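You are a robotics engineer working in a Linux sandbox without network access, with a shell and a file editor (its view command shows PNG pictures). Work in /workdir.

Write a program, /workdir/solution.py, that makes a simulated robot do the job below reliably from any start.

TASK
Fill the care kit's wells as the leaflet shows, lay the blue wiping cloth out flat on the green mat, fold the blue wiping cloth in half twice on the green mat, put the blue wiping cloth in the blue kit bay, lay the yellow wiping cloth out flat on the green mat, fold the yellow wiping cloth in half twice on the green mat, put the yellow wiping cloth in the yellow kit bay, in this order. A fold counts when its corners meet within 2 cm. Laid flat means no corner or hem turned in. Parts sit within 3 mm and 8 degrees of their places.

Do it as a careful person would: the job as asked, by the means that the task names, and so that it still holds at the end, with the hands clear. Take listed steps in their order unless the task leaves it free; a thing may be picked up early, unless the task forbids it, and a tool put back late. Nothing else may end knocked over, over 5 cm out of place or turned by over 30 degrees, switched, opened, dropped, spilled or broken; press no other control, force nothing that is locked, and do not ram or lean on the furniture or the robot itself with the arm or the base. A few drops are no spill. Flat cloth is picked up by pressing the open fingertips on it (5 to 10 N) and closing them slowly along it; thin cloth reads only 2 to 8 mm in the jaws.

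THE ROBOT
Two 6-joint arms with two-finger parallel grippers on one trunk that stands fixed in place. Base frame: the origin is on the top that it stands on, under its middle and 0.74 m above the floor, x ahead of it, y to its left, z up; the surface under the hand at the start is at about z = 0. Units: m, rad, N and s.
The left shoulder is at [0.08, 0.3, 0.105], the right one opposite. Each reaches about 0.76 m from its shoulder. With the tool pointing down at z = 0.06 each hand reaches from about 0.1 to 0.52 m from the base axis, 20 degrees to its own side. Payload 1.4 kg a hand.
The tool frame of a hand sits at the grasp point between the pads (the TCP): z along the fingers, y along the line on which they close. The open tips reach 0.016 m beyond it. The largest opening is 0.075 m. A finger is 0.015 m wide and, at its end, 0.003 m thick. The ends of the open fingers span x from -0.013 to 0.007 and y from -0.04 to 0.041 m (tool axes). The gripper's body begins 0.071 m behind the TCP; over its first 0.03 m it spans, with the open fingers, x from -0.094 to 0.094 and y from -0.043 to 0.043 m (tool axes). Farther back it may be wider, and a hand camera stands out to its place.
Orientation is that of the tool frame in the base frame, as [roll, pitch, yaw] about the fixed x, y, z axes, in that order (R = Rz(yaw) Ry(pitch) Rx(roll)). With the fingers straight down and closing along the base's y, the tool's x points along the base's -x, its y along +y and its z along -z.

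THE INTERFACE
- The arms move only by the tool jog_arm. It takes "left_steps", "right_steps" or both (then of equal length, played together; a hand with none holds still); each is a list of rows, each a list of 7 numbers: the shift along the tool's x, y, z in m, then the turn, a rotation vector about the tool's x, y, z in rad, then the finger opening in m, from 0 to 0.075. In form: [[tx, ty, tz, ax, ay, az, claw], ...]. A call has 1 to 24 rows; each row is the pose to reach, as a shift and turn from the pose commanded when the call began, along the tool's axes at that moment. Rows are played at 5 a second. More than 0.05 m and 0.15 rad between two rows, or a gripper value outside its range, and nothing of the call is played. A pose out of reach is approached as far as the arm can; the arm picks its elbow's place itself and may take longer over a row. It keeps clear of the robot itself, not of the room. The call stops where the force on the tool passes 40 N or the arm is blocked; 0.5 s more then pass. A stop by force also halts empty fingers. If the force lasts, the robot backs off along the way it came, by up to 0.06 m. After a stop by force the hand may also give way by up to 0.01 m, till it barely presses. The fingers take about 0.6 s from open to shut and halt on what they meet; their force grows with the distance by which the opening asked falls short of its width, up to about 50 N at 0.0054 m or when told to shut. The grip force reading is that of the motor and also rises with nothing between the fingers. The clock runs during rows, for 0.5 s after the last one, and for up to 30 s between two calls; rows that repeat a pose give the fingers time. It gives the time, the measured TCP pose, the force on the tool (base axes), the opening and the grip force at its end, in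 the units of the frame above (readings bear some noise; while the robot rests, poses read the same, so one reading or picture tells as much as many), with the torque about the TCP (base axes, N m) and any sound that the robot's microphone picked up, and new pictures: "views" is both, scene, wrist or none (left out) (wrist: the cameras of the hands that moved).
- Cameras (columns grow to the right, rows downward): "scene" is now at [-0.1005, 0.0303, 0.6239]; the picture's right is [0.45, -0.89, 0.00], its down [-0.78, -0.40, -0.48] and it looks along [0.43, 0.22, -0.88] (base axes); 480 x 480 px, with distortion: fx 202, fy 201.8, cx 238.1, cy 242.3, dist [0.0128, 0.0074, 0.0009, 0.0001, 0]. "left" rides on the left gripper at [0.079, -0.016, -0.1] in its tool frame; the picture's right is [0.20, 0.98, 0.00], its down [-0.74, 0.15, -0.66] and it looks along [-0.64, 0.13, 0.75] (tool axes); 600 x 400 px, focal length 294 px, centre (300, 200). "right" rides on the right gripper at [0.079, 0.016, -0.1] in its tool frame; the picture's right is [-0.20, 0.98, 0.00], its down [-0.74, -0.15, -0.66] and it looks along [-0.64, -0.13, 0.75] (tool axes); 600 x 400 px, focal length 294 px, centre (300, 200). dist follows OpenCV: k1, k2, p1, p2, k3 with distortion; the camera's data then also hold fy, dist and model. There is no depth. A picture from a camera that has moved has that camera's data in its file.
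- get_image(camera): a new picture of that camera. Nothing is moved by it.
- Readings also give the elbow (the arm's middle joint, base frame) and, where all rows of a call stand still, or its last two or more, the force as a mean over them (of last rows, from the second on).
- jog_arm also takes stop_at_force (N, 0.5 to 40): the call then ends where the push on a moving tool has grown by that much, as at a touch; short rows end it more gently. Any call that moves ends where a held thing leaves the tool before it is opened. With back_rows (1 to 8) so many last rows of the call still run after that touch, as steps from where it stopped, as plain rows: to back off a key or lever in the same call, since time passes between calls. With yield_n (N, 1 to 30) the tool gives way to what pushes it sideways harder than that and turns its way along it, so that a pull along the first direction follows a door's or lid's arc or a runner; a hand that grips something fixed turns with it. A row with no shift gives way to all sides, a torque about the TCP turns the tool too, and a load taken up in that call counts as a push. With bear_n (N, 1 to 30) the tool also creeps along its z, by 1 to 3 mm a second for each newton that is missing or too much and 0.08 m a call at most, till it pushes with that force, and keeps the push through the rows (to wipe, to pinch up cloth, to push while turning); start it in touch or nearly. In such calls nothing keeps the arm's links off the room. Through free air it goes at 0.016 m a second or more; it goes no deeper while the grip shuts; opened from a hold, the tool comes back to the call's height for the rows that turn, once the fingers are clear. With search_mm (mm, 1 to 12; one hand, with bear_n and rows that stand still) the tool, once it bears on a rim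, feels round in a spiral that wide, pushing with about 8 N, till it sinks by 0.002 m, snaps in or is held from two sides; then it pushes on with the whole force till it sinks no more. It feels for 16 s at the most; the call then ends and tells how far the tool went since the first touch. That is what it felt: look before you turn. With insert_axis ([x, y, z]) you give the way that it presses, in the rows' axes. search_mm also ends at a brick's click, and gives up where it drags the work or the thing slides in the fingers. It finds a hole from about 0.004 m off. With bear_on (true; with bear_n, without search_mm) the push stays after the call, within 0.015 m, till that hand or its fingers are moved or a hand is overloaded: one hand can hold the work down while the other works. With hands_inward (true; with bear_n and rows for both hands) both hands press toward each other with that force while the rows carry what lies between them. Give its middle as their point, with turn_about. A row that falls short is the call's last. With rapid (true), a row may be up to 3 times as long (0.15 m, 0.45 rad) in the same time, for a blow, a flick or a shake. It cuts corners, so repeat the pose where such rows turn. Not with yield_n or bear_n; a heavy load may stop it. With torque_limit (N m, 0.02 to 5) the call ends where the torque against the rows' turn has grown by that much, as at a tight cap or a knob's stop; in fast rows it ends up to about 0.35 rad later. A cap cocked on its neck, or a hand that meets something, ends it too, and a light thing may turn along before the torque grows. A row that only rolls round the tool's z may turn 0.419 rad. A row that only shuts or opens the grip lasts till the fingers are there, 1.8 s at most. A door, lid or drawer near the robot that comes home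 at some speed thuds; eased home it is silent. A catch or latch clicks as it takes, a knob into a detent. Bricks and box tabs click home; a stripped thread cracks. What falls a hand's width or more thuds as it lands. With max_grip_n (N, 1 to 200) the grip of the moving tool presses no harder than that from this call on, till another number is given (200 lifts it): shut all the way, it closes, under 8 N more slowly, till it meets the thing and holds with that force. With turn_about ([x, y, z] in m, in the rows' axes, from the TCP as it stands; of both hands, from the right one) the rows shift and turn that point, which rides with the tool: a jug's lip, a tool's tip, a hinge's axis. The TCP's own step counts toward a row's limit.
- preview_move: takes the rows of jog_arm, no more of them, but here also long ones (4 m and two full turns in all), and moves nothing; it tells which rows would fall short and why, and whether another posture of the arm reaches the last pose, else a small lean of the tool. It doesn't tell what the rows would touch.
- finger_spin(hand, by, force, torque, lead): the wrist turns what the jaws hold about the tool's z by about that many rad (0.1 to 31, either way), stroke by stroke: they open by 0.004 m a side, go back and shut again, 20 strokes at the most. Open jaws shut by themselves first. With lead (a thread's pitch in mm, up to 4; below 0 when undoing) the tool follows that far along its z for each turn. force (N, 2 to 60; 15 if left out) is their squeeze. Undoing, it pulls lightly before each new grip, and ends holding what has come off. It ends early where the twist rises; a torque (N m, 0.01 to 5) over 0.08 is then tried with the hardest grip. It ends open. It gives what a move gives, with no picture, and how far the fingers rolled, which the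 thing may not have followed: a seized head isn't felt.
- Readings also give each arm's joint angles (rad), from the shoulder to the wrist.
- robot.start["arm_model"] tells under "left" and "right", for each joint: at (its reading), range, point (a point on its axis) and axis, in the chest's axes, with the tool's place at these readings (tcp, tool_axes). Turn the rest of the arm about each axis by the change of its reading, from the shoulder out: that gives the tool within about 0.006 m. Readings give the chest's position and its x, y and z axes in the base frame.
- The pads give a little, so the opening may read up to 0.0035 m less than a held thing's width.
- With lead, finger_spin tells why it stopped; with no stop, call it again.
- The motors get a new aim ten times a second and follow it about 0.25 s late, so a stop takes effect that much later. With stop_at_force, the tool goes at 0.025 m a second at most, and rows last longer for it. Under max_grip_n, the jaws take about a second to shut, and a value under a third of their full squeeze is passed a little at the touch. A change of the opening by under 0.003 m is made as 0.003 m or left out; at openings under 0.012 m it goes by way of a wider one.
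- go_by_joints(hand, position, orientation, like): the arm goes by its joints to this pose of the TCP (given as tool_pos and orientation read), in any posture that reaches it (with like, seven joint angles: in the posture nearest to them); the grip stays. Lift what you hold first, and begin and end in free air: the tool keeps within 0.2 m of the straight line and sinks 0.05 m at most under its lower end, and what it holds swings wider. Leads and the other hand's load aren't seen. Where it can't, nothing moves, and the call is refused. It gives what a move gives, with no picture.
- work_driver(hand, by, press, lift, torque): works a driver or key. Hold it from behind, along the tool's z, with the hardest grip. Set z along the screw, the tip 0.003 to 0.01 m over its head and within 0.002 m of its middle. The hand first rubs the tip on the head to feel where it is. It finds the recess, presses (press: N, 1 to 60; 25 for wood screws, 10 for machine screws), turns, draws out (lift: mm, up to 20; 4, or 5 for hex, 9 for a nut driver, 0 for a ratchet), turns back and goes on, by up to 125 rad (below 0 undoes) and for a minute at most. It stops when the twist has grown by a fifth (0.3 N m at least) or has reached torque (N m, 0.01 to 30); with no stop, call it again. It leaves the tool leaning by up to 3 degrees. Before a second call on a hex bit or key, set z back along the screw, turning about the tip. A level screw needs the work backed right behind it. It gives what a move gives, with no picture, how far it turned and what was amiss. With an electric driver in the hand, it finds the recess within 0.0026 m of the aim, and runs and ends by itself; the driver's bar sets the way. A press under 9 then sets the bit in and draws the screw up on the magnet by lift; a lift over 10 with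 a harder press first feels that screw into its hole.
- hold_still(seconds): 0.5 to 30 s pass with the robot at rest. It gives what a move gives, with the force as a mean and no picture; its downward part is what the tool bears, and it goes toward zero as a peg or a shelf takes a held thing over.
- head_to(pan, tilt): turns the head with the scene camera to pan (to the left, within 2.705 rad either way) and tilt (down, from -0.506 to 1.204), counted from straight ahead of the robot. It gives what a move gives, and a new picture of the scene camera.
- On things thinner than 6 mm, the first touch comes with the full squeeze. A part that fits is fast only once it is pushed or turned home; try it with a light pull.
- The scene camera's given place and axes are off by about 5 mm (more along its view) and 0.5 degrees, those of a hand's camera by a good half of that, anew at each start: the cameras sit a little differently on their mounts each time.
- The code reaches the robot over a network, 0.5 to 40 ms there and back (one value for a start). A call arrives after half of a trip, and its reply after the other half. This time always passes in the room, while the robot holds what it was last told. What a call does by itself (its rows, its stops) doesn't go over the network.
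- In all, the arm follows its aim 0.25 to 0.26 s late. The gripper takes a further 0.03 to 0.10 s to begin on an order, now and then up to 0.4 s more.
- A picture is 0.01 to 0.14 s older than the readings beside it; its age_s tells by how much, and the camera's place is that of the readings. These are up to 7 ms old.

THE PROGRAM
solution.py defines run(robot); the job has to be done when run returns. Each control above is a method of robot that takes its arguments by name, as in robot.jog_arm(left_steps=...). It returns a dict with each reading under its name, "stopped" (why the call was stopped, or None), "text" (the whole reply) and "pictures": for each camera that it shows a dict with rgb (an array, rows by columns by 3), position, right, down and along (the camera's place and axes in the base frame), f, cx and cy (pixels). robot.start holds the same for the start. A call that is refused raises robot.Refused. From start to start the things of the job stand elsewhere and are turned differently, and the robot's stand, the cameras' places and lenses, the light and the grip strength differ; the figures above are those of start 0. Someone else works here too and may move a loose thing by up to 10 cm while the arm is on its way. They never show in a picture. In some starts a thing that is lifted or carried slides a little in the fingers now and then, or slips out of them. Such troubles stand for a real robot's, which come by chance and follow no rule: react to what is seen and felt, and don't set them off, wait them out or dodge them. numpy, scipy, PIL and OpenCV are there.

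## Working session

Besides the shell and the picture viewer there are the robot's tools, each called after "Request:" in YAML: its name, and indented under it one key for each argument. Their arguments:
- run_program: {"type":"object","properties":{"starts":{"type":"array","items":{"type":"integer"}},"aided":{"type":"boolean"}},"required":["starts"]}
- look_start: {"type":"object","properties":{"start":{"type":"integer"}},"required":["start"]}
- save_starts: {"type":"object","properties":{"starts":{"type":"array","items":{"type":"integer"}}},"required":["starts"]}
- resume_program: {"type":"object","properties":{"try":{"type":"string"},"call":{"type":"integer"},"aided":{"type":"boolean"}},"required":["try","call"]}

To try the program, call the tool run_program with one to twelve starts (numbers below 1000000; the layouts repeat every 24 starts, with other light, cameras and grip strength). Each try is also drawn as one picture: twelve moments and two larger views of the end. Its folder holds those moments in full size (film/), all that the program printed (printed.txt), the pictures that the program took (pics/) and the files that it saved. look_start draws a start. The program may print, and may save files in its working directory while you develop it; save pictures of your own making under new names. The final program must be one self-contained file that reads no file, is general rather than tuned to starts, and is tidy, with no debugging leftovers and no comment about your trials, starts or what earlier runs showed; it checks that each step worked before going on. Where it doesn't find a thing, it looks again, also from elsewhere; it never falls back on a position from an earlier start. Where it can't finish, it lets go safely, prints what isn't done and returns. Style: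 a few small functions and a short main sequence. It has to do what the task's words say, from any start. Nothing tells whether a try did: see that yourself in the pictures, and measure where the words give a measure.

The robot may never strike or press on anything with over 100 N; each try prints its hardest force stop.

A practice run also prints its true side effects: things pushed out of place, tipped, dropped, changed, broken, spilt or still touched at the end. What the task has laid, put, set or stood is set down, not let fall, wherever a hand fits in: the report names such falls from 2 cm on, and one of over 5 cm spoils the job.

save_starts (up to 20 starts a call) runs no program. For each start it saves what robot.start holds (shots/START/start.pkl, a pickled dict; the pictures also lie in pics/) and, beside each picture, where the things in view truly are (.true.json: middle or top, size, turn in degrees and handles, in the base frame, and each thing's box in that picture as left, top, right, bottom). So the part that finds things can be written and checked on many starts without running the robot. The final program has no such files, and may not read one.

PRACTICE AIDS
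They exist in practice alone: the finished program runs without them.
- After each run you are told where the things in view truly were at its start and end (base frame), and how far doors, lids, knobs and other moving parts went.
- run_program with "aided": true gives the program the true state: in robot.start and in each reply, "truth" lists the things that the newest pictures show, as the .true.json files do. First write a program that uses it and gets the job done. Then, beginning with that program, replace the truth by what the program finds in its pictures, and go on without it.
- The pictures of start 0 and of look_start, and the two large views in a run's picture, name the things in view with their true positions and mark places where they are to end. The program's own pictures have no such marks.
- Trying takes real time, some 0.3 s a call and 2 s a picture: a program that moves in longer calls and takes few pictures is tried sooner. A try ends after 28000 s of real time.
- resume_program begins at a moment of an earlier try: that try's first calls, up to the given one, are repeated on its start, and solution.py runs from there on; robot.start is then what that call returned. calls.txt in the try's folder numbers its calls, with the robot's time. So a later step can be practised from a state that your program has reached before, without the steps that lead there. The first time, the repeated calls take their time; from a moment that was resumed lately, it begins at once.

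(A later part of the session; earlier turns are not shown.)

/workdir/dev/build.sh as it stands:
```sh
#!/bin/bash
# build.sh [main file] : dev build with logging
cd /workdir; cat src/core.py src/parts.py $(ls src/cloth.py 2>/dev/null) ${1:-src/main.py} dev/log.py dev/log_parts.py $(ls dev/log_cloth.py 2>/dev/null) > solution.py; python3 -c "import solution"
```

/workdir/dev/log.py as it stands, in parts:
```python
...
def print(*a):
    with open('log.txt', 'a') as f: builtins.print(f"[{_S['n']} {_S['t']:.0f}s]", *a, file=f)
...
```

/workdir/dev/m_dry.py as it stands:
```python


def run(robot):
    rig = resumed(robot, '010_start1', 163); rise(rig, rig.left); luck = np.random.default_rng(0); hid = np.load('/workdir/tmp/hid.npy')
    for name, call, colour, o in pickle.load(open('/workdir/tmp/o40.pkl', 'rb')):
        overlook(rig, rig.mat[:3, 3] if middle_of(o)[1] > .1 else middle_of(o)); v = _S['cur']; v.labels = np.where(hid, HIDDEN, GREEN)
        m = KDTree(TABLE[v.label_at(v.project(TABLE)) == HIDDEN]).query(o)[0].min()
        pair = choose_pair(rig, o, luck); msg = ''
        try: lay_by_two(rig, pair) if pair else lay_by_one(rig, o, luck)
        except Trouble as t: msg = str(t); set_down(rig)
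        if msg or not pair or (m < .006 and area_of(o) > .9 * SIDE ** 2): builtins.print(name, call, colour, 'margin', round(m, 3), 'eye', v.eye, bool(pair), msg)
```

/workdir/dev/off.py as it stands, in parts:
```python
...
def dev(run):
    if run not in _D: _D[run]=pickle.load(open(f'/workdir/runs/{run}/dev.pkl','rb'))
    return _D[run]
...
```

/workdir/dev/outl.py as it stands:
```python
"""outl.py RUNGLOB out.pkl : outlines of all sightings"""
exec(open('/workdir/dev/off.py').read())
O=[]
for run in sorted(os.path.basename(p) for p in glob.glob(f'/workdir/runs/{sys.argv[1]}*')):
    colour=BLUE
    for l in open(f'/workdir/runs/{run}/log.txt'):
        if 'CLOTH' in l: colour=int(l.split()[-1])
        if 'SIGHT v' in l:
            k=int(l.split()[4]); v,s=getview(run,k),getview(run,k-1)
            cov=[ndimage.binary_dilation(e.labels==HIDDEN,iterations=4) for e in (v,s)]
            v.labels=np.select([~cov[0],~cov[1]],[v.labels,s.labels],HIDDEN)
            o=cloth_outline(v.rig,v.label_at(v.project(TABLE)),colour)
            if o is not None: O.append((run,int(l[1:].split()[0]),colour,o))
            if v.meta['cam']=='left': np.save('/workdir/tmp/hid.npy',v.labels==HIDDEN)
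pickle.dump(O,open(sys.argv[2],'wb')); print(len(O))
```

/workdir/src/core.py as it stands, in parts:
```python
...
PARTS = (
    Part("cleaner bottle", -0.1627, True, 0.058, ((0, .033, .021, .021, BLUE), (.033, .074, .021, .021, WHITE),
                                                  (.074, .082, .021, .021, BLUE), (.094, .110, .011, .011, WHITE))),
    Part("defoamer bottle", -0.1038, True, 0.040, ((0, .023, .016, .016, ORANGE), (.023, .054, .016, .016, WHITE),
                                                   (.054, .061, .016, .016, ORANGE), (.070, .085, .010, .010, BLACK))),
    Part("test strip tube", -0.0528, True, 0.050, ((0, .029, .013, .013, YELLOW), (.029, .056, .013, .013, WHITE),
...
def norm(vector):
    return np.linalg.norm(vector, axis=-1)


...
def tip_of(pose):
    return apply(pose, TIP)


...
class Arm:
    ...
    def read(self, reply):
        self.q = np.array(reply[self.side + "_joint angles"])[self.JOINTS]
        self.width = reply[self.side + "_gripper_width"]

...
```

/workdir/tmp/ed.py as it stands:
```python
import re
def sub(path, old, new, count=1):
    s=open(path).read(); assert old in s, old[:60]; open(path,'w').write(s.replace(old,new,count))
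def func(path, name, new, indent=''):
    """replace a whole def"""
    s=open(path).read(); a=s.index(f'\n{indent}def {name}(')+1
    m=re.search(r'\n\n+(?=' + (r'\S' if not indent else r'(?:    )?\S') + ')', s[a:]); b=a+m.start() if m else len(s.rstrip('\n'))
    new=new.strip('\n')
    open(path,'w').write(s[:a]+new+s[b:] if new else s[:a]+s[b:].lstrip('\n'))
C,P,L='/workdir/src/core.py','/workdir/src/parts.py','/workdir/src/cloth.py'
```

```bash
cd /workdir && dev/build.sh dev/m_f1.py && FROM=f,N,Q python3 dev/dry.py 018_start1 | tail -2 | cut -c1-160
```

```text
[289 163s] END real 6 cpu 6 pics 44
```

Request:
run_program:
  starts: [24,25,26,27,28,29,30,31,32,33,34,35]
  aided: true

```text
start 24: the program ran to its end; ended at 986 s after 798 calls; force stops 1, the hardest at 40 N; side effects: none; picture: runs/048_start24/film.png
truly, at the start (base frame, m): defoamer bottle middle [0.209, 0.186, 0.045], turned 72.0 degrees; test strip tube middle [0.269, 0.308, 0.039], turned 76.0 degrees; grease pot middle [0.392, 0.348, 0.024], turned 108.0 degrees; drain stopper middle [0.344, 0.171, 0.022], turned 88.0 degrees; fuse case middle [0.355, 0.264, 0.025], turned 56.0 degrees; hand brush middle [0.43, 0.107, 0.024], turned 112.0 degrees; wiping cloth middle [0.378, -0.049, 0.019], its own corners [[0.423, -0.158, 0.024], [0.366, -0.081, 0.001], [0.276, 0.072, 0.003], [0.41, -0.138, 0.039]], 25% lying open; green mat top [0.335, 0.25, 0.002], turned 90.0 degrees; blue kit bay top [0.412, 0.555, 0.004], turned 90.0 degrees; wiping cloth middle [0.166, -0.065, 0.016], its own corners [[0.281, -0.098, 0.003], [0.185, -0.076, 0.001], [0.16, 0.085, 0.011], [0.046, -0.073, 0.003]], 30% lying open; yellow kit bay top [0.218, 0.555, 0.004], turned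 90.0 degrees; care kit tray middle [0.315, 0.597, 0.012], turned 90.0 degrees
truly, at the end (base frame, m): cleaner bottle middle [0.152, 0.697, 0.059], turned 99.0 degrees; test strip tube middle [0.262, 0.696, 0.041], turned 65.0 degrees; grease pot middle [0.321, 0.697, 0.026], turned 128.0 degrees; drain stopper middle [0.385, 0.697, 0.024], turned 148.0 degrees; fuse case middle [0.439, 0.697, 0.027], turned 90.0 degrees; hand brush middle [0.354, 0.375, 0.017], turned 46.0 degrees; wiping cloth middle [0.333, 0.262, 0.007], its own corners [[0.171, 0.126, 0.003], [0.457, 0.118, 0.013], [0.481, 0.402, 0.008], [0.21, 0.411, 0.007]], 97% lying open; green mat top [0.335, 0.25, 0.002], turned 90.0 degrees; blue kit bay top [0.412, 0.555, 0.004], turned 90.0 degrees; wiping cloth middle [0.166, -0.065, 0.015], its own corners [[0.281, -0.099, 0.004], [0.185, -0.076, 0.001], [0.157, 0.082, 0.003], [0.044, -0.073, 0.004]], 31% lying open; yellow kit bay top [0.218, 0.555, 0.004], turned 90.0 degrees; care kit tray middle [0.315, 0.597, 0.012], turned 90.0 degrees; leaflet middle [-0.051, 0.657, 0.133], turned 79.0 degrees; parts box middle [-0.172, 0.12, 0.038], turned 93.0 degrees; parts box middle [-0.172, -0.01, 0.03], turned 88.0 degrees; parts box middle [-0.172, 0.25, 0.045], turned 91.0 degrees

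start 25: the program ran to its end; ended at 973 s after 683 calls; force stops 0; side effects: none; picture: runs/048_start25/film.png
truly, at the start (base frame, m): cleaner bottle middle [0.227, 0.339, 0.057], turned 70.0 degrees; defoamer bottle middle [0.196, 0.184, 0.045], turned 86.0 degrees; test strip tube middle [0.369, 0.28, 0.039], turned 98.0 degrees; grease pot middle [0.315, 0.38, 0.024], turned 90.0 degrees; drain stopper middle [0.379, 0.145, 0.022], turned 88.0 degrees; fuse case middle [0.228, 0.254, 0.025], turned 106.0 degrees; hand brush middle [0.302, 0.147, 0.024], turned 74.0 degrees; wiping cloth middle [0.378, -0.049, 0.019], its own corners [[0.423, -0.158, 0.024], [0.366, -0.081, 0.001], [0.276, 0.072, 0.003], [0.41, -0.138, 0.039]], 25% lying open; green mat top [0.335, 0.25, 0.002], turned 90.0 degrees; blue kit bay top [0.412, 0.555, 0.004], turned 90.0 degrees; wiping cloth middle [0.166, -0.065, 0.016], its own corners [[0.281, -0.098, 0.003], [0.185, -0.076, 0.001], [0.16, 0.085, 0.011], [0.046, -0.073, 0.003]], 30% lying open; yellow kit bay top [0.218, 0.555, 0.004], turned 90.0 degrees; care kit tray middle [0.315, 0.597, 0.012], turned 90.0 degrees
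truly, at the end (base frame, m): cleaner bottle middle [0.152, 0.696, 0.059], turned 89.0 degrees; defoamer bottle middle [0.212, 0.696, 0.047], turned 116.0 degrees; test strip tube middle [0.262, 0.698, 0.041], turned 129.0 degrees; grease pot middle [0.321, 0.696, 0.026], turned 100.0 degrees; drain stopper middle [0.386, 0.696, 0.024], turned 177.0 degrees; fuse case middle [0.439, 0.697, 0.027], turned 88.0 degrees; hand brush middle [0.486, 0.697, 0.026], turned -90.0 degrees; wiping cloth middle [0.413, 0.559, 0.009], its own corners [[0.481, 0.482, 0.011], [0.483, 0.482, 0.01], [0.494, 0.526, 0.008], [0.484, 0.509, 0.012]], 27% lying open; green mat top [0.335, 0.25, 0.002], turned 90.0 degrees; wiping cloth middle [0.211, 0.56, 0.01], its own corners [[0.283, 0.498, 0.011], [0.269, 0.502, 0.02], [0.281, 0.483, 0.008], [0.26, 0.486, 0.017]], 26% lying open; yellow kit bay top [0.218, 0.555, 0.004], turned 90.0 degrees; care kit tray middle [0.315, 0.597, 0.012], turned 90.0 degrees; leaflet middle [-0.033, 0.708, 0.133], turned 91.0 degrees

start 26: the program ran to its end; ended at 1149 s after 798 calls; force stops 0; side effects: none; picture: runs/048_start26/film.png
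truly, at the start (base frame, m): cleaner bottle middle [0.204, 0.364, 0.057], turned 71.0 degrees; defoamer bottle middle [0.223, 0.172, 0.045], turned 60.0 degrees; test strip tube middle [0.339, 0.27, 0.039], turned 78.0 degrees; grease pot middle [0.37, 0.348, 0.024], turned 75.0 degrees; drain stopper middle [0.359, 0.182, 0.022], turned 93.0 degrees; fuse case middle [0.237, 0.248, 0.025], turned 101.0 degrees; hand brush middle [0.324, 0.1, 0.024], turned 107.0 degrees; wiping cloth middle [0.378, -0.049, 0.019], its own corners [[0.423, -0.158, 0.024], [0.366, -0.081, 0.001], [0.276, 0.072, 0.003], [0.41, -0.138, 0.039]], 25% lying open; green mat top [0.335, 0.25, 0.002], turned 90.0 degrees; blue kit bay top [0.412, 0.555, 0.004], turned 90.0 degrees; wiping cloth middle [0.166, -0.065, 0.016], its own corners [[0.281, -0.098, 0.003], [0.185, -0.076, 0.001], [0.16, 0.085, 0.011], [0.046, -0.073, 0.003]], 30% lying open; yellow kit bay top [0.218, 0.555, 0.004], turned 90.0 degrees; care kit tray middle [0.315, 0.597, 0.012], turned 90.0 degrees
truly, at the end (base frame, m): cleaner bottle middle [0.152, 0.696, 0.059], turned 81.0 degrees; test strip tube middle [0.262, 0.697, 0.041], turned 118.0 degrees; grease pot middle [0.321, 0.696, 0.026], turned 95.0 degrees; drain stopper middle [0.386, 0.696, 0.024], turned 144.0 degrees; fuse case middle [0.439, 0.698, 0.027], turned 92.0 degrees; hand brush middle [0.326, 0.103, 0.024], turned 121.0 degrees; wiping cloth middle [0.333, 0.247, 0.006], its own corners [[0.179, 0.128, 0.018], [0.208, 0.407, 0.003], [0.499, 0.372, 0.003], [0.438, 0.086, 0.003]], 96% lying open; green mat top [0.335, 0.25, 0.002], turned 90.0 degrees; blue kit bay top [0.412, 0.555, 0.004], turned 90.0 degrees; wiping cloth middle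 [0.166, -0.066, 0.016], its own corners [[0.281, -0.098, 0.003], [0.185, -0.076, 0.001], [0.157, 0.084, 0.003], [0.046, -0.073, 0.004]], 30% lying open; yellow kit bay top [0.218, 0.555, 0.004], turned 90.0 degrees; care kit tray middle [0.315, 0.597, 0.012], turned 90.0 degrees; leaflet middle [-0.049, 0.674, 0.133], turned 88.0 degrees; parts box middle [-0.172, 0.12, 0.038], turned 93.0 degrees; parts box middle [-0.172, -0.01, 0.03], turned 88.0 degrees; parts box middle [-0.172, 0.25, 0.045], turned 91.0 degrees

start 27: the program ran to its end; ended at 966 s after 665 calls; force stops 0; side effects: none; picture: runs/048_start27/film.png
truly, at the start (base frame, m): defoamer bottle middle [0.235, 0.215, 0.045], turned 76.0 degrees; test strip tube middle [0.305, 0.309, 0.039], turned 116.0 degrees; grease pot middle [0.389, 0.377, 0.024], turned 68.0 degrees; drain stopper middle [0.389, 0.28, 0.022], turned 94.0 degrees; fuse case middle [0.299, 0.235, 0.025], turned 88.0 degrees; hand brush middle [0.358, 0.11, 0.024], turned 121.0 degrees; wiping cloth middle [0.378, -0.049, 0.019], its own corners [[0.423, -0.158, 0.024], [0.366, -0.081, 0.001], [0.276, 0.072, 0.003], [0.41, -0.138, 0.039]], 25% lying open; blue kit bay top [0.412, 0.555, 0.004], turned 90.0 degrees; wiping cloth middle [0.166, -0.065, 0.016], its own corners [[0.281, -0.098, 0.003], [0.185, -0.076, 0.001], [0.16, 0.085, 0.011], [0.046, -0.073, 0.003]], 30% lying open; yellow kit bay top [0.218, 0.555, 0.004], turned 90.0 degrees; care kit tray middle [0.315, 0.597, 0.012], turned 90.0 degrees
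truly, at the end (base frame, m): cleaner bottle middle [0.152, 0.696, 0.059], turned 73.0 degrees; test strip tube middle [0.263, 0.697, 0.041], turned 136.0 degrees; grease pot middle [0.321, 0.696, 0.026], turned 87.0 degrees; drain stopper middle [0.386, 0.696, 0.024], turned 134.0 degrees; fuse case middle [0.438, 0.696, 0.027], turned 90.0 degrees; hand brush middle [0.487, 0.696, 0.026], turned 90.0 degrees; wiping cloth middle [0.348, 0.253, 0.004], its own corners [[0.483, 0.098, 0.009], [0.201, 0.127, 0.011], [0.208, 0.404, 0.007], [0.499, 0.379, 0.003]], 100% lying open; green mat top [0.335, 0.25, 0.002], turned 90.0 degrees; blue kit bay top [0.412, 0.555, 0.004], turned 90.0 degrees; wiping cloth middle [0.165, -0.064, 0.016], its own corners [[0.282, -0.097, 0.004], [0.186, -0.073, 0.001], [0.144, 0.089, 0.001], [0.043, -0.077, 0.004]], 31% lying open; yellow kit bay top [0.218, 0.555, 0.004], turned 90.0 degrees; care kit tray middle [0.315, 0.597, 0.012], turned 90.0 degrees; leaflet middle [-0.009, 0.682, 0.133], turned 90.0 degrees; parts box middle [-0.172, 0.12, 0.038], turned 93.0 degrees; parts box middle [-0.172, -0.01, 0.03], turned 88.0 degrees; parts box middle [-0.172, 0.25, 0.045], turned 91.0 degrees

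start 28: the program ran to its end; ended at 968 s after 677 calls; force stops 0; side effects: none; picture: runs/048_start28/film.png
truly, at the start (base frame, m): cleaner bottle middle [0.238, 0.37, 0.057], turned 83.0 degrees; defoamer bottle middle [0.231, 0.2, 0.045], turned 110.0 degrees; test strip tube middle [0.35, 0.269, 0.039], turned 76.0 degrees; grease pot middle [0.343, 0.39, 0.024], turned 75.0 degrees; drain stopper middle [0.314, 0.177, 0.022], turned 109.0 degrees; fuse case middle [0.286, 0.247, 0.025], turned 95.0 degrees; hand brush middle [0.186, 0.109, 0.024], turned 96.0 degrees; wiping cloth middle [0.378, -0.049, 0.019], its own corners [[0.423, -0.158, 0.024], [0.366, -0.081, 0.001], [0.276, 0.072, 0.003], [0.41, -0.138, 0.039]], 25% lying open; green mat top [0.335, 0.25, 0.002], turned 90.0 degrees; blue kit bay top [0.412, 0.555, 0.004], turned 90.0 degrees; wiping cloth middle [0.166, -0.065, 0.016], its own corners [[0.281, -0.098, 0.003], [0.185, -0.076, 0.001], [0.16, 0.085, 0.011], [0.046, -0.073, 0.003]], 30% lying open; yellow kit bay top [0.218, 0.555, 0.004], turned 90.0 degrees; care kit tray middle [0.315, 0.597, 0.012], turned 90.0 degrees
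truly, at the end (base frame, m): cleaner bottle middle [0.152, 0.696, 0.059], turned 104.0 degrees; defoamer bottle middle [0.21, 0.696, 0.047], turned 140.0 degrees; test strip tube middle [0.262, 0.696, 0.041], turned 145.0 degrees; grease pot middle [0.32, 0.696, 0.026], turned 86.0 degrees; drain stopper middle [0.385, 0.697, 0.024], turned 170.0 degrees; fuse case middle [0.438, 0.697, 0.027], turned 90.0 degrees; hand brush middle [0.487, 0.697, 0.026], turned -91.0 degrees; wiping cloth middle [0.403, 0.567, 0.01], its own corners [[0.46, 0.539, 0.012], [0.459, 0.476, 0.005], [0.472, 0.499, 0.006], [0.45, 0.49, 0.007]], 26% lying open; green mat top [0.335, 0.25, 0.002], turned 90.0 degrees; wiping cloth middle [0.209, 0.558, 0.01], its own corners [[0.266, 0.478, 0.009], [0.264, 0.539, 0.008], [0.29, 0.528, 0.005], [0.286, 0.477, 0.005]], 28% lying open; yellow kit bay top [0.218, 0.555, 0.004], turned 90.0 degrees; care kit tray middle [0.315, 0.597, 0.012], turned 90.0 degrees; leaflet middle [-0.025, 0.617, 0.133], turned 94.0 degrees

start 29: the program ran to its end; ended at 455 s after 338 calls; force stops 6, the hardest at 53 N; side effects: none; picture: runs/048_start29/film.png
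truly, at the start (base frame, m): defoamer bottle middle [0.2, 0.185, 0.045], turned 78.0 degrees; test strip tube middle [0.28, 0.306, 0.039], turned 89.0 degrees; grease pot middle [0.379, 0.391, 0.024], turned 97.0 degrees; drain stopper middle [0.392, 0.202, 0.022], turned 77.0 degrees; fuse case middle [0.355, 0.277, 0.025], turned 87.0 degrees; hand brush middle [0.359, 0.117, 0.024], turned 73.0 degrees; wiping cloth middle [0.378, -0.049, 0.019], its own corners [[0.423, -0.158, 0.024], [0.366, -0.081, 0.001], [0.276, 0.072, 0.003], [0.41, -0.138, 0.039]], 25% lying open; green mat top [0.335, 0.25, 0.002], turned 90.0 degrees; blue kit bay top [0.412, 0.555, 0.004], turned 90.0 degrees; wiping cloth middle [0.166, -0.065, 0.016], its own corners [[0.281, -0.098, 0.003], [0.185, -0.076, 0.001], [0.16, 0.085, 0.011], [0.046, -0.073, 0.003]], 30% lying open; yellow kit bay top [0.218, 0.555, 0.004], turned 90.0 degrees; care kit tray middle [0.315, 0.597, 0.012], turned 90.0 degrees
truly, at the end (base frame, m): defoamer bottle middle [0.299, 0.638, 0.047], turned 90.0 degrees; test strip tube middle [0.346, 0.618, 0.042], turned 67.0 degrees; grease pot middle [0.401, 0.594, 0.027], turned 105.0 degrees; drain stopper middle [0.46, 0.569, 0.025], turned 115.0 degrees; fuse case middle [0.51, 0.548, 0.028], turned 67.0 degrees; hand brush middle [0.552, 0.529, 0.027], turned 67.0 degrees; wiping cloth middle [0.359, 0.122, 0.017], its own corners [[0.36, 0.029, 0.002], [0.327, 0.135, 0.013], [0.457, 0.112, 0.008], [0.408, 0.085, 0.004]], 36% lying open; green mat top [0.335, 0.25, 0.002], turned 90.0 degrees; blue kit bay top [0.428, 0.427, 0.006], turned 67.0 degrees; wiping cloth middle [0.166, -0.065, 0.016], its own corners [[0.281, -0.098, 0.003], [0.185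, -0.076, 0.001], [0.159, 0.085, 0.008], [0.046, -0.073, 0.003]], 30% lying open; yellow kit bay top [0.25, 0.503, 0.006], turned 67.0 degrees; care kit tray middle [0.355, 0.504, 0.014], turned 67.0 degrees

start 30: the program ran to its end; ended at 973 s after 703 calls; force stops 0; side effects: none; picture: runs/048_start30/film.png
truly, at the start (base frame, m): cleaner bottle middle [0.202, 0.371, 0.057], turned 92.0 degrees; defoamer bottle middle [0.228, 0.193, 0.045], turned 60.0 degrees; test strip tube middle [0.27, 0.399, 0.039], turned 93.0 degrees; grease pot middle [0.363, 0.4, 0.024], turned 74.0 degrees; drain stopper middle [0.39, 0.274, 0.022], turned 85.0 degrees; fuse case middle [0.257, 0.273, 0.025], turned 90.0 degrees; hand brush middle [0.381, 0.109, 0.024], turned 56.0 degrees; wiping cloth middle [0.378, -0.049, 0.019], its own corners [[0.423, -0.158, 0.024], [0.366, -0.081, 0.001], [0.276, 0.072, 0.003], [0.41, -0.138, 0.039]], 25% lying open; green mat top [0.335, 0.25, 0.002], turned 90.0 degrees; blue kit bay top [0.412, 0.555, 0.004], turned 90.0 degrees; wiping cloth middle [0.166, -0.065, 0.016], its own corners [[0.281, -0.098, 0.003], [0.185, -0.076, 0.001], [0.16, 0.085, 0.011], [0.046, -0.073, 0.003]], 30% lying open; yellow kit bay top [0.218, 0.555, 0.004], turned 90.0 degrees; care kit tray middle [0.315, 0.597, 0.012], turned 90.0 degrees; leaflet middle [-0.051, 0.698, 0.133], turned 81.0 degrees
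truly, at the end (base frame, m): cleaner bottle middle [0.153, 0.697, 0.059], turned 92.0 degrees; test strip tube middle [0.262, 0.697, 0.041], turned 73.0 degrees; grease pot middle [0.321, 0.696, 0.026], turned 69.0 degrees; drain stopper middle [0.386, 0.696, 0.024], turned 114.0 degrees; fuse case middle [0.439, 0.697, 0.027], turned 89.0 degrees; hand brush middle [0.488, 0.697, 0.026], turned -90.0 degrees; wiping cloth middle [0.327, 0.257, 0.004], its own corners [[0.204, 0.415, 0.012], [0.18, 0.14, 0.012], [0.46, 0.096, 0.003], [0.48, 0.384, 0.011]], 98% lying open; green mat top [0.335, 0.25, 0.002], turned 90.0 degrees; blue kit bay top [0.412, 0.555, 0.004], turned 90.0 degrees; wiping cloth middle [0.166, -0.065, 0.016], its own corners [[0.281, -0.098, 0.003], [0.185, -0.076, 0.001], [0.159, 0.085, 0.008], [0.046, -0.073, 0.003]], 30% lying open; yellow kit bay top [0.218, 0.555, 0.004], turned 90.0 degrees; care kit tray middle [0.315, 0.597, 0.012], turned 90.0 degrees; parts box middle [-0.172, 0.12, 0.038], turned 93.0 degrees; parts box middle [-0.172, -0.01, 0.03], turned 88.0 degrees; leaflet middle [-0.051, 0.698, 0.133], turned 81.0 degrees; parts box middle [-0.172, 0.25, 0.045], turned 91.0 degrees

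start 31: the program ran to its end; ended at 983 s after 681 calls; force stops 0; side effects: none; picture: runs/048_start31/film.png
truly, at the start (base frame, m): cleaner bottle middle [0.239, 0.341, 0.057], turned 65.0 degrees; defoamer bottle middle [0.237, 0.204, 0.045], turned 78.0 degrees; test strip tube middle [0.347, 0.379, 0.039], turned 79.0 degrees; grease pot middle [0.364, 0.294, 0.024], turned 70.0 degrees; drain stopper middle [0.373, 0.215, 0.022], turned 78.0 degrees; fuse case middle [0.293, 0.231, 0.025], turned 115.0 degrees; hand brush middle [0.208, 0.138, 0.024], turned 114.0 degrees; wiping cloth middle [0.378, -0.049, 0.019], its own corners [[0.423, -0.158, 0.024], [0.366, -0.081, 0.001], [0.276, 0.072, 0.003], [0.41, -0.138, 0.039]], 25% lying open; blue kit bay top [0.412, 0.555, 0.004], turned 90.0 degrees; wiping cloth middle [0.166, -0.065, 0.016], its own corners [[0.281, -0.098, 0.003], [0.185, -0.076, 0.001], [0.16, 0.085, 0.011], [0.046, -0.073, 0.003]], 30% lying open; yellow kit bay top [0.218, 0.555, 0.004], turned 90.0 degrees; care kit tray middle [0.315, 0.597, 0.012], turned 90.0 degrees
truly, at the end (base frame, m): cleaner bottle middle [0.151, 0.697, 0.059], turned 95.0 degrees; defoamer bottle middle [0.211, 0.696, 0.047], turned 108.0 degrees; test strip tube middle [0.262, 0.696, 0.041], turned 89.0 degrees; grease pot middle [0.321, 0.696, 0.026], turned 100.0 degrees; drain stopper middle [0.385, 0.696, 0.024], turned 157.0 degrees; fuse case middle [0.439, 0.696, 0.027], turned 90.0 degrees; hand brush middle [0.488, 0.696, 0.026], turned 90.0 degrees; wiping cloth middle [0.412, 0.555, 0.01], its own corners [[0.485, 0.48, 0.011], [0.466, 0.475, 0.008], [0.497, 0.507, 0.011], [0.468, 0.521, 0.024]], 26%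 lying open; green mat top [0.335, 0.25, 0.002], turned 90.0 degrees; blue kit bay top [0.412, 0.555, 0.004], turned 90.0 degrees; wiping cloth middle [0.223, 0.546, 0.013], its own corners [[0.305, 0.492, 0.014], [0.291, 0.477, 0.015], [0.299, 0.537, 0.016], [0.274, 0.547, 0.021]], 24% lying open; yellow kit bay top [0.218, 0.555, 0.004], turned 90.0 degrees; care kit tray middle [0.315, 0.597, 0.012], turned 90.0 degrees; leaflet middle [-0.032, 0.679, 0.133], turned 88.0 degrees

start 32: the program ran to its end; ended at 1142 s after 795 calls; force stops 0; side effects: none; picture: runs/048_start32/film.png
truly, at the start (base frame, m): cleaner bottle middle [0.239, 0.323, 0.057], turned 85.0 degrees; defoamer bottle middle [0.219, 0.238, 0.045], turned 97.0 degrees; test strip tube middle [0.304, 0.307, 0.039], turned 105.0 degrees; grease pot middle [0.378, 0.359, 0.024], turned 119.0 degrees; drain stopper middle [0.439, 0.16, 0.022], turned 70.0 degrees; fuse case middle [0.411, 0.249, 0.025], turned 114.0 degrees; hand brush middle [0.323, 0.162, 0.024], turned 79.0 degrees; wiping cloth middle [0.378, -0.049, 0.019], its own corners [[0.423, -0.158, 0.024], [0.366, -0.081, 0.001], [0.276, 0.072, 0.003], [0.41, -0.138, 0.039]], 25% lying open; green mat top [0.335, 0.25, 0.002], turned 90.0 degrees; blue kit bay top [0.412, 0.555, 0.004], turned 90.0 degrees; wiping cloth middle [0.166, -0.065, 0.016], its own corners [[0.281, -0.098, 0.003], [0.185, -0.076, 0.001], [0.16, 0.085, 0.011], [0.046, -0.073, 0.003]], 30% lying open; yellow kit bay top [0.218, 0.555, 0.004], turned 90.0 degrees; care kit tray middle [0.315, 0.597, 0.012], turned 90.0 degrees
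truly, at the end (base frame, m): cleaner bottle middle [0.152, 0.696, 0.059], turned 135.0 degrees; defoamer bottle middle [0.211, 0.696, 0.047], turned 108.0 degrees; test strip tube middle [0.261, 0.696, 0.041], turned 136.0 degrees; grease pot middle [0.32, 0.696, 0.026], turned 139.0 degrees; drain stopper middle [0.385, 0.696, 0.024], turned 151.0 degrees; fuse case middle [0.439, 0.697, 0.027], turned 90.0 degrees; hand brush middle [0.488, 0.697, 0.026], turned -90.0 degrees; wiping cloth middle [0.41, 0.562, 0.01], its own corners [[0.476, 0.485, 0.007], [0.486, 0.496, 0.005], [0.477, 0.495, 0.011], [0.48, 0.502, 0.007]], 26% lying open; green mat top [0.335, 0.25, 0.002], turned 90.0 degrees; wiping cloth middle [0.213, 0.562, 0.009], its own corners [[0.291, 0.487, 0.005], [0.198, 0.619, 0.025], [0.273, 0.483, 0.01], [0.285, 0.486, 0.007]], 26% lying open; yellow kit bay top [0.218, 0.555, 0.004], turned 90.0 degrees; care kit tray middle [0.315, 0.597, 0.012], turned 90.0 degrees; leaflet middle [-0.085, 0.63, 0.133], turned 88.0 degrees

start 33: the program ran to its end; ended at 982 s after 615 calls; force stops 0; side effects: none; picture: runs/048_start33/film.png
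truly, at the start (base frame, m): cleaner bottle middle [0.241, 0.387, 0.057], turned 71.0 degrees; defoamer bottle middle [0.204, 0.201, 0.045], turned 67.0 degrees; test strip tube middle [0.341, 0.293, 0.039], turned 94.0 degrees; grease pot middle [0.396, 0.358, 0.024], turned 66.0 degrees; drain stopper middle [0.383, 0.237, 0.022], turned 88.0 degrees; fuse case middle [0.238, 0.317, 0.025], turned 95.0 degrees; hand brush middle [0.386, 0.116, 0.024], turned 90.0 degrees; wiping cloth middle [0.378, -0.049, 0.019], its own corners [[0.423, -0.158, 0.024], [0.366, -0.081, 0.001], [0.276, 0.072, 0.003], [0.41, -0.138, 0.039]], 25% lying open; green mat top [0.335, 0.25, 0.002], turned 90.0 degrees; blue kit bay top [0.412, 0.555, 0.004], turned 90.0 degrees; wiping cloth middle [0.166, -0.065, 0.016], its own corners [[0.281, -0.098, 0.003], [0.185, -0.076, 0.001], [0.16, 0.085, 0.011], [0.046, -0.073, 0.003]], 30% lying open; yellow kit bay top [0.218, 0.555, 0.004], turned 90.0 degrees; care kit tray middle [0.315, 0.597, 0.012], turned 90.0 degrees
truly, at the end (base frame, m): cleaner bottle middle [0.152, 0.696, 0.059], turned 170.0 degrees; test strip tube middle [0.262, 0.697, 0.041], turned 129.0 degrees; grease pot middle [0.321, 0.696, 0.026], turned 86.0 degrees; drain stopper middle [0.386, 0.696, 0.024], turned 128.0 degrees; fuse case middle [0.182, 0.317, 0.025], turned 94.0 degrees; hand brush middle [0.487, 0.697, 0.026], turned 90.0 degrees; wiping cloth middle [0.329, 0.245, 0.004], its own corners [[0.462, 0.088, 0.005], [0.186, 0.13, 0.014], [0.196, 0.401, 0.008], [0.484, 0.373, 0.003]], 95% lying open; green mat top [0.335, 0.25, 0.002], turned 90.0 degrees; blue kit bay top [0.412, 0.555, 0.004], turned 90.0 degrees; wiping cloth middle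 [0.166, -0.066, 0.016], its own corners [[0.281, -0.099, 0.003], [0.185, -0.076, 0.001], [0.156, 0.086, 0.003], [0.045, -0.073, 0.004]], 30% lying open; yellow kit bay top [0.218, 0.555, 0.004], turned 90.0 degrees; care kit tray middle [0.315, 0.597, 0.012], turned 90.0 degrees; parts box middle [-0.172, 0.12, 0.038], turned 93.0 degrees; leaflet middle [-0.07, 0.679, 0.133], turned 86.0 degrees; parts box middle [-0.172, -0.01, 0.03], turned 88.0 degrees; parts box middle [-0.172, 0.25, 0.045], turned 91.0 degrees

start 34: the program ran to its end; ended at 889 s after 739 calls; force stops 6, the hardest at 54 N; side effects: wj cloth blue is still touched; picture: runs/048_start34/film.png
truly, at the start (base frame, m): cleaner bottle middle [0.24, 0.381, 0.057], turned 94.0 degrees; defoamer bottle middle [0.247, 0.196, 0.045], turned 87.0 degrees; test strip tube middle [0.345, 0.381, 0.039], turned 108.0 degrees; grease pot middle [0.389, 0.294, 0.024], turned 62.0 degrees; drain stopper middle [0.231, 0.297, 0.022], turned 107.0 degrees; fuse case middle [0.317, 0.25, 0.025], turned 80.0 degrees; hand brush middle [0.376, 0.197, 0.024], turned 111.0 degrees; wiping cloth middle [0.378, -0.049, 0.019], its own corners [[0.423, -0.158, 0.024], [0.366, -0.081, 0.001], [0.276, 0.072, 0.003], [0.41, -0.138, 0.039]], 25% lying open; wiping cloth middle [0.166, -0.065, 0.016], its own corners [[0.281, -0.098, 0.003], [0.185, -0.076, 0.001], [0.16, 0.085, 0.011], [0.046, -0.073, 0.003]], 30% lying open; yellow kit bay top [0.218, 0.555, 0.004], turned 90.0 degrees; care kit tray middle [0.315, 0.597, 0.012], turned 90.0 degrees
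truly, at the end (base frame, m): cleaner bottle middle [0.354, 0.555, 0.064], turned 22.0 degrees; drain stopper middle [0.123, 0.281, 0.02], turned 92.0 degrees; fuse case middle [0.276, 0.259, 0.014], turned 81.0 degrees; hand brush middle [0.354, 0.182, 0.017], turned 114.0 degrees; wiping cloth middle [0.151, 0.301, 0.065], its own corners [[0.155, 0.182, 0.03], [0.203, 0.262, 0.061], [0.125, 0.416, 0.027], [0.164, 0.251, 0.063]], 23% lying open; blue kit bay top [0.21, 0.29, 0.055], turned -1.0 degrees; wiping cloth middle [0.163, -0.068, 0.015], its own corners [[0.281, -0.099, 0.004], [0.185, -0.076, 0.001], [0.152, 0.076, 0.003], [0.041, -0.081, 0.004]], 31% lying open; yellow kit bay top [0.211, 0.481, 0.021], turned -1.0 degrees; care kit tray middle [0.252, 0.387, 0.046], turned -1.0 degrees; leaflet middle [-0.022, 0.652, 0.133], turned 91.0 degrees; parts box middle [-0.172, 0.12, 0.038], turned 93.0 degrees; parts box middle [-0.172, -0.01, 0.03], turned 88.0 degrees; parts box middle [-0.172, 0.25, 0.045], turned 91.0 degrees

start 35: the program ran to its end; ended at 1524 s after 1117 calls; force stops 3, the hardest at 40 N; side effects: none; picture: runs/048_start35/film.png
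truly, at the start (base frame, m): cleaner bottle middle [0.221, 0.368, 0.057], turned 102.0 degrees; defoamer bottle middle [0.23, 0.115, 0.045], turned 75.0 degrees; test strip tube middle [0.367, 0.28, 0.039], turned 68.0 degrees; grease pot middle [0.382, 0.368, 0.024], turned 64.0 degrees; drain stopper middle [0.429, 0.234, 0.022], turned 75.0 degrees; fuse case middle [0.29, 0.229, 0.025], turned 103.0 degrees; hand brush middle [0.222, 0.221, 0.024], turned 119.0 degrees; wiping cloth middle [0.378, -0.049, 0.019], its own corners [[0.423, -0.158, 0.024], [0.366, -0.081, 0.001], [0.276, 0.072, 0.003], [0.41, -0.138, 0.039]], 25% lying open; green mat top [0.335, 0.25, 0.002], turned 90.0 degrees; blue kit bay top [0.412, 0.555, 0.004], turned 90.0 degrees; wiping cloth middle [0.166, -0.065, 0.016], its own corners [[0.281, -0.098, 0.003], [0.185, -0.076, 0.001], [0.16, 0.085, 0.011], [0.046, -0.073, 0.003]], 30% lying open; yellow kit bay top [0.218, 0.555, 0.004], turned 90.0 degrees; care kit tray middle [0.315, 0.597, 0.012], turned 90.0 degrees
truly, at the end (base frame, m): cleaner bottle middle [0.152, 0.697, 0.059], turned 122.0 degrees; test strip tube middle [0.261, 0.697, 0.041], turned 99.0 degrees; grease pot middle [0.32, 0.697, 0.026], turned 84.0 degrees; drain stopper middle [0.385, 0.697, 0.024], turned 115.0 degrees; fuse case middle [0.438, 0.697, 0.027], turned 90.0 degrees; hand brush middle [0.486, 0.697, 0.026], turned 90.0 degrees; wiping cloth middle [0.334, 0.251, 0.005], its own corners [[0.177, 0.126, 0.015], [0.214, 0.4, 0.003], [0.493, 0.381, 0.01], [0.46, 0.096, 0.003]], 96% lying open; green mat top [0.335, 0.25, 0.002], turned 90.0 degrees; blue kit bay top [0.412, 0.555, 0.004], turned 90.0 degrees; wiping cloth middle [0.165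, -0.063, 0.016], its own corners [[0.283, -0.101, 0.004], [0.187, -0.072, 0.001], [0.15, 0.086, 0.003], [0.043, -0.074, 0.004]], 31% lying open; care kit tray middle [0.315, 0.597, 0.012], turned 90.0 degrees; leaflet middle [-0.053, 0.665, 0.133], turned 75.0 degrees; parts box middle [-0.172, 0.12, 0.038], turned 93.0 degrees; parts box middle [-0.172, -0.01, 0.03], turned 88.0 degrees; parts box middle [-0.172, 0.25, 0.045], turned 91.0 degrees; parts box middle [-0.172, -0.14, 0.045], turned 90.0 degrees
```

```bash
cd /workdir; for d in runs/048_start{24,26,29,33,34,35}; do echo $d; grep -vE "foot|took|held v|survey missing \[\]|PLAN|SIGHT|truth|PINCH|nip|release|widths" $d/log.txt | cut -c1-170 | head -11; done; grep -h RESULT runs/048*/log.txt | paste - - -
```

```text
runs/048_start24
[160 209s] hand brush: it is no longer where it was seen
[178 236s] hand brush: it is no longer where it was seen
[210 275s] CLOTH 9
[328 454s] REPLY jog_arm stopped in row 3 (left hand): the held thing left the tool; the commanded pose is now the measured one []
[367 500s] REPLY jog_arm stopped in row 3 (right hand): the held thing left the tool; the commanded pose is now the measured one []
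[440 574s] the left hand holds no cloth
[462 596s] REPLY jog_arm stopped in row 3 (left hand): the force on the tool passed its limit at 40 N (the readings are from after the stop); the commanded pose is now th
[495 621s] the left hand holds no cloth
[548 669s] the left hand holds no cloth
[581 708s] REPLY jog_arm None ["right hand out of reach, approached as far as the arm can: row 1 (row 1: the arm can't take that pose from this posture; short by 0.005 m 
[583 710s] the robot cut a move short
runs/048_start26
[118 165s] survey missing ['hand brush']
[143 202s] hand brush: it is no longer where it was seen
[262 365s] CLOTH 9
[451 653s] REPLY jog_arm None ["left hand out of reach, approached as far as the arm can: row 19 (row 19: the arm would meet the robot's body; short by 0.008 m and 0.017 
[453 654s] the robot cut a move short
[659 951s] REPLY jog_arm stopped in row 7 (left hand): the held thing left the tool; the commanded pose is now the measured one []
[787 1142s] TROUBLE it would not lie flat
[798 1149s] END real 2908 cpu 53 pics 222
runs/048_start29
[44 60s] survey missing ['hand brush']
[96 134s] grease pot: it is no longer where it was seen
[257 349s] CLOTH 9
[268 369s] REPLY jog_arm stopped in row 5 (left hand): the held thing left the tool; the commanded pose is now the measured one []
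[309 421s] REPLY jog_arm stopped in row 8 (left hand): the held thing left the tool; the commanded pose is now the measured one ['heard: thud']
[309 421s] stopped in row 8 (left hand): the held thing left the tool; the commanded pose is now the measured one
[315 432s] REPLY jog_arm stopped in row 9 (right hand): the force on the tool passed its limit at 47 N (the readings are from after the stop); the commanded pose is now t
[317 434s] REPLY jog_arm stopped in row 5 (right hand): the force on the tool passed its limit at 53 N (the readings are from after the stop); the commanded pose is now t
[318 436s] REPLY jog_arm stopped in row 4 (right hand): the force on the tool passed its limit at 47 N (the readings are from after the stop); the commanded pose is now t
[318 436s] TROUBLE stopped in row 4 (right hand): the force on the tool passed its limit at 47 N (the readings are from after the stop); the commanded pose is now the mea
[324 443s] REPLY jog_arm stopped in row 5 (right hand): the force on the tool passed its limit at 48 N (the readings are from after the stop); the commanded pose is now t
runs/048_start33
[42 59s] defoamer bottle: it has slipped out of the fingers
[56 79s] survey missing ['defoamer bottle']
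[56 79s] defoamer bottle: it is not to be seen
[70 96s] survey missing ['defoamer bottle']
[70 96s] defoamer bottle: it is not to be seen
[136 186s] REPLY jog_arm None ["left hand out of reach, approached as far as the arm can: row 4 (row 4: the arm would meet the robot's body; short by 0.006 m and 0.017 ra
[137 187s] fuse case: the robot cut a move short
[144 194s] REPLY jog_arm None ["left hand out of reach, approached as far as the arm can: row 4 (row 4: the arm would meet the robot's body; short by 0.005 m and 0.017 ra
[145 194s] fuse case: the robot cut a move short
[152 201s] REPLY jog_arm None ["left hand out of reach, approached as far as the arm can: row 4 (row 4: the arm would meet the robot's body; short by 0.006 m and 0.017 ra
[153 202s] fuse case: the robot cut a move short
runs/048_start34
[42 56s] defoamer bottle: the left camera cannot look at [0.29 0.25 0.  ]
[50 66s] defoamer bottle: the left camera cannot look at [0.29 0.25 0.  ]
[58 76s] defoamer bottle: the left camera cannot look at [0.29 0.25 0.  ]
[66 86s] test strip tube: the left camera cannot look at [0.29 0.25 0.  ]
[74 95s] test strip tube: the left camera cannot look at [0.29 0.25 0.  ]
[82 104s] test strip tube: the left camera cannot look at [0.29 0.25 0.  ]
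[90 114s] grease pot: the left camera cannot look at [0.29 0.25 0.  ]
[98 123s] grease pot: the left camera cannot look at [0.29 0.25 0.  ]
[106 132s] grease pot: the left camera cannot look at [0.29 0.25 0.  ]
[114 142s] drain stopper: the left camera cannot look at [0.29 0.25 0.  ]
[122 151s] drain stopper: the left camera cannot look at [0.29 0.25 0.  ]
runs/048_start35
[156 213s] REPLY jog_arm None ["left hand out of reach, approached as far as the arm can: row 14 (row 14: the arm would meet the robot's body; short by 0.002 m and 0.087 
[157 214s] hand brush: the robot cut a move short
[189 254s] CLOTH 9
[249 330s] REPLY jog_arm stopped in row 16 (right hand): the held thing left the tool; the commanded pose is now the measured one []
[249 330s] stopped in row 16 (right hand): the held thing left the tool; the commanded pose is now the measured one
[512 717s] FOLD1
[549 773s] REPLY jog_arm stopped in row 18 (right hand): the force on the tool passed its limit at 40 N (the readings are from after the stop); the commanded pose is now 
[549 773s] TROUBLE stopped in row 18 (right hand): the force on the tool passed its limit at 40 N (the readings are from after the stop); the commanded pose is now the me
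[629 900s] REPLY jog_arm stopped in row 19 (right hand): the force on the tool passed its limit at 40 N (the readings are from after the stop); the commanded pose is now 
[629 900s] stopped in row 19 (right hand): the force on the tool passed its limit at 40 N (the readings are from after the stop); the commanded pose is now the measured o
[664 958s] REPLY jog_arm stopped in row 18 (right hand): the force on the tool passed its limit at 40 N (the readings are from after the stop); the commanded pose is now 
[357 486s] RESULT half [7, 12] [8, 12]	[377 513s] RESULT quarter 32 32	[395 540s] RESULT bay 46 46
[645 914s] RESULT half [13, 27] [18, 30]	[665 941s] RESULT quarter 25 25	[683 973s] RESULT bay 26 27
[484 689s] RESULT half [14, 16] [16, 20]	[504 716s] RESULT quarter 51 52	[522 742s] RESULT bay 63 63
[639 912s] RESULT half [12, 25] [14, 26]	[659 940s] RESULT quarter 64 64	[677 968s] RESULT bay 66 66
[426 584s] RESULT half [16, 21] [17, 25]	[446 616s] RESULT quarter 50 50	[464 643s] RESULT bay 46 49
[643 928s] RESULT half [14, 25] [18, 25]	[663 955s] RESULT quarter 76 78	[681 983s] RESULT bay 72 72
[385 536s] RESULT half [11, 17] [12, 18]	[405 563s] RESULT quarter 18 18	[423 591s] RESULT bay 17 17
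[757 1084s] RESULT half [6, 15] [7, 21]	[777 1112s] RESULT quarter 149 151	[795 1142s] RESULT bay 161 163
```

```bash
cd /workdir && cat > dev/moves.py <<'E'
"""moves.py RUNGLOB: unexpected moves of the tray and the parts, from the truth"""
exec(open('/workdir/dev/off.py').read())
names=[p.name for p in PARTS]+['care kit tray','green mat','leaflet']
for run in sorted(os.path.basename(p) for p in glob.glob(f'/workdir/runs/{sys.argv[1]}*')):
    last={}; n=0
    for v in dev(run)['views']:
        for o in v['truth'] or []:
            key=o['name']
            if key not in names: continue
            c=np.array(o.get('centre',o.get('top',[0,0,0]))); held=v['tools'] and norm(tip_of(v['tools'][0])-c)<.03
            if key in last and norm(c-last[key][1])>.006 and not held and not (c[1]>.68 and last[key][2]) and n<4: print(run,key,'calls',last[key][0],v['call'],last[key][1],c,'tilt',o.get('tilt'),'yaw',o.get('yaw'),'was held' if last[key][2] else ''); n+=1
            last[key]=(v['call'],c,held)
E
python3 dev/moves.py 048 | cut -c1-140 | head -30; head -12 runs/048_start34/log.txt | grep -v foot | cut -c1-160;  grep -v foot runs/048_start34/log.txt | sed -n 5,8p | cut -c1-160
```

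```text
048_start24 hand brush calls 205 212 [0.361 0.351 0.052] [0.363 0.352 0.024] tilt 0 yaw 84.0 was held
048_start24 hand brush calls 698 702 [0.363 0.353 0.024] [0.351 0.348 0.025] tilt 3 yaw 66.0 was held
048_start24 hand brush calls 708 715 [0.351 0.348 0.025] [0.354 0.375 0.017] tilt 90 yaw 46.0 
048_start26 hand brush calls 197 204 [0.322 0.1   0.052] [0.323 0.099 0.024] tilt 0 yaw 107.0 was held
048_start26 hand brush calls 257 264 [0.325 0.103 0.05 ] [0.324 0.103 0.024] tilt 0 yaw 120.0 was held
048_start29 grease pot calls 94 96 [0.379 0.391 0.024] [0.43  0.329 0.024] tilt 0 yaw 100.0 
048_start29 hand brush calls 227 234 [0.362 0.116 0.05 ] [0.365 0.115 0.024] tilt 0 yaw 87.0 was held
048_start29 cleaner bottle calls 300 306 [0.152 0.696 0.059] [0.148 0.69  0.06 ] tilt 1 yaw 138.0 
048_start29 grease pot calls 300 306 [0.321 0.696 0.026] [0.317 0.691 0.027] tilt 1 yaw 130.0 
048_start30 grease pot calls 79 81 [0.363 0.4   0.024] [0.293 0.391 0.024] tilt 0 yaw 69.0 
048_start33 fuse case calls 193 211 [0.238 0.317 0.025] [0.214 0.319 0.025] tilt 3 yaw 85.0 
048_start33 fuse case calls 251 259 [0.215 0.319 0.025] [0.199 0.318 0.025] tilt 0 yaw 100.0 
048_start33 fuse case calls 443 450 [0.193 0.317 0.025] [0.185 0.317 0.025] tilt 0 yaw 94.0 
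048_start34 defoamer bottle calls 210 226 [0.247 0.196 0.045] [0.188 0.202 0.018] tilt 90 yaw 87.0 
048_start34 test strip tube calls 210 226 [0.345 0.381 0.039] [0.318 0.373 0.016] tilt 89 yaw 66.0 
048_start34 fuse case calls 210 226 [0.317 0.25  0.025] [0.285 0.256 0.014] tilt 88 yaw 79.0 
048_start34 hand brush calls 254 258 [0.377 0.199 0.024] [0.386 0.197 0.024] tilt 0 yaw 114.0 
[17 25s] survey missing []
[17 25s] PLAN cleaner bottle [0.2455 0.3792] [((60.0), (12.0)), ((80.0), (12.0))]
[25 36s]  took 0.0406 vs truth [-0.1  0.9 -0.2] tilt 0.6/0
[27 39s]  held v 9 slid [0. 0. 0.] [-0. -0.  0.] 0.25 shot [ 0.1 -0.4 -0.5] [-0.1  0.  -0. ] vs truth [-0.4 -0.5  1.2] tilt 1.0/2
[42 56s] defoamer bottle: the left camera cannot look at [0.29 0.25 0.  ]
[50 66s] defoamer bottle: the left camera cannot look at [0.29 0.25 0.  ]
[58 76s] defoamer bottle: the left camera cannot look at [0.29 0.25 0.  ]
[66 86s] test strip tube: the left camera cannot look at [0.29 0.25 0.  ]
```

```bash
cd /workdir && for d in runs/048_*; do echo -n "${d: -2}: "; awk '/PLAN fuse/{f=1} /CLOTH/{exit} f{print}' $d/log.txt | grep -E "PLAN|took|: " | sed -E 's/^\[([0-9]+) [0-9]+s\]/\1/; s/PLAN (.)[a-z ]*/\1/; s/\[[0-9. ]*\] None/N/; s/[()]//g; s/\.0([],])/\1/g; s/ vs truth//; s/tilt [0-9./]* //; s/ +/ /g' | tr '\n' ';' | cut -c1-560; echo; done
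```

```text
24: 127 f[0.3512 0.2663] [57, 30, 90, 30];133 took 0.0231 [1.3 3.1 0.5] yaw 57/56.0;158 h[0.4293 0.0925] [1, 38, 0, 38];160 hand brush: it is no longer where it was seen;176 hN;176 h[0.4376 0.0854] [19, 10, -26, 10];178 hand brush: it is no longer where it was seen;194 hN;194 h[0.4309 0.1125] [1, 6, -26, 6];203 took 0.0616 [ 3.8 -0.3 0.6] yaw 91/112.0;

25: 141 f[0.2206 0.2532] [18, 30, -0, 30];147 took 0.0451 [2.6 0.9 0.2] yaw 108/107.0;172 h[0.2928 0.1454] [-105, 40, 90, 40];179 took 0.0292 [-0.9 -3.4 0.2] yaw -105/74.0;

26: 120 f[0.2402 0.2486] [9, 32, -0, 32];126 took 0.0452 [1.2 0.4 0.2] yaw 99/101.0;141 h[0.3334 0.0834] [32, 38, -0, 38];143 hand brush: it is no longer where it was seen;151 h[0.3276 0.0987] [40, 38, -0, 38];158 took 0.0616 [3. 0. 0.7] yaw 130/107.0;206 h[0.3247 0.0991] [32, 38, -0, 38];213 took 0.0576 [-0.9 1.9 0.4] yaw 123/113.0;

27: 126 f[0.2903 0.2338] [-2, 30, -0, 30];133 took 0.0451 [ 2.2 1. -0.4] yaw 88/88.0;150 h[0.3495 0.1102] [32, 38, -0, 38];158 took 0.0551 [ 1.5 1.1 -0.5] yaw 122/121.0;

28: 112 f[0.2859 0.2519] [5, 32, 0, 32];119 took 0.0452 [ 1.9 0.3 -0.3] yaw 95/95.0;136 h[0.1892 0.1171] [-112, 42, 90, 42];143 took 0.0293 [-0.3 -5.2 0. ] yaw -113/67.0;

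29: 154 f[0.3529 0.2815] [89, 30, 91, 30];160 took 0.0231 [0. 1.7 0.2] yaw 89/88.0;177 h[0.3557 0.1236] [5, 38, 1, 38];183 took 0.0612 [ 2.7 0.9 -0.1] yaw 95/74.0;236 h[0.3641 0.1212] [-2, 38, 1, 38];243 took 0.0551 [ 2.5 0.9 -0.4] yaw 87/87.0;

30: 135 f[0.2448 0.2777] [89, 28, 90, 28];142 took 0.0232 [-1.3 2.6 0.8] yaw 88/86.0;159 h[0.3684 0.1145] [-124, 38, 90, 38];168 took 0.029 [-1.2 -3.5 0.8] yaw -125/55.0;

31: 133 f[0.2964 0.2313] [25, 32, -0, 32];142 took 0.0451 [ 1.8 1.4 -0.2] yaw 114/115.0;163 h[0.2113 0.1386] [26, 38, -0, 38];171 took 0.0549 [2. 0.9 1.1] yaw 115/114.0;

32: 160 f[0.4134 0.2469] [25, 30, -0, 30];166 took 0.0452 [3.2 1.1 0.3] yaw 115/114.0;191 h[0.3246 0.1584] [-101, 42, 90, 42];200 took 0.029 [ 0.1 -2.9 0.1] yaw -101/79.0;

33: 
34: 
35: 130 f[0.291 0.2268] [13, 30, -0, 30];136 took 0.0451 [ 2.8 0.6 -0.2] yaw 103/103.0;155 h[0.2229 0.2189] [-62, 42, 90, 42];156 REPLY jog_arm None ["left hand out of reach, approached as far as the arm can: row 14 row 14: the arm would meet the robot's body; short by 0.002 m and 0.087 rad"];157 hand brush: the robot cut a move short;169 h[0.2233 0.2185] [29, 38, -0, 38];175 took 0.0551 [ 2.8 -0. 0.4] yaw 119/119.0;
```

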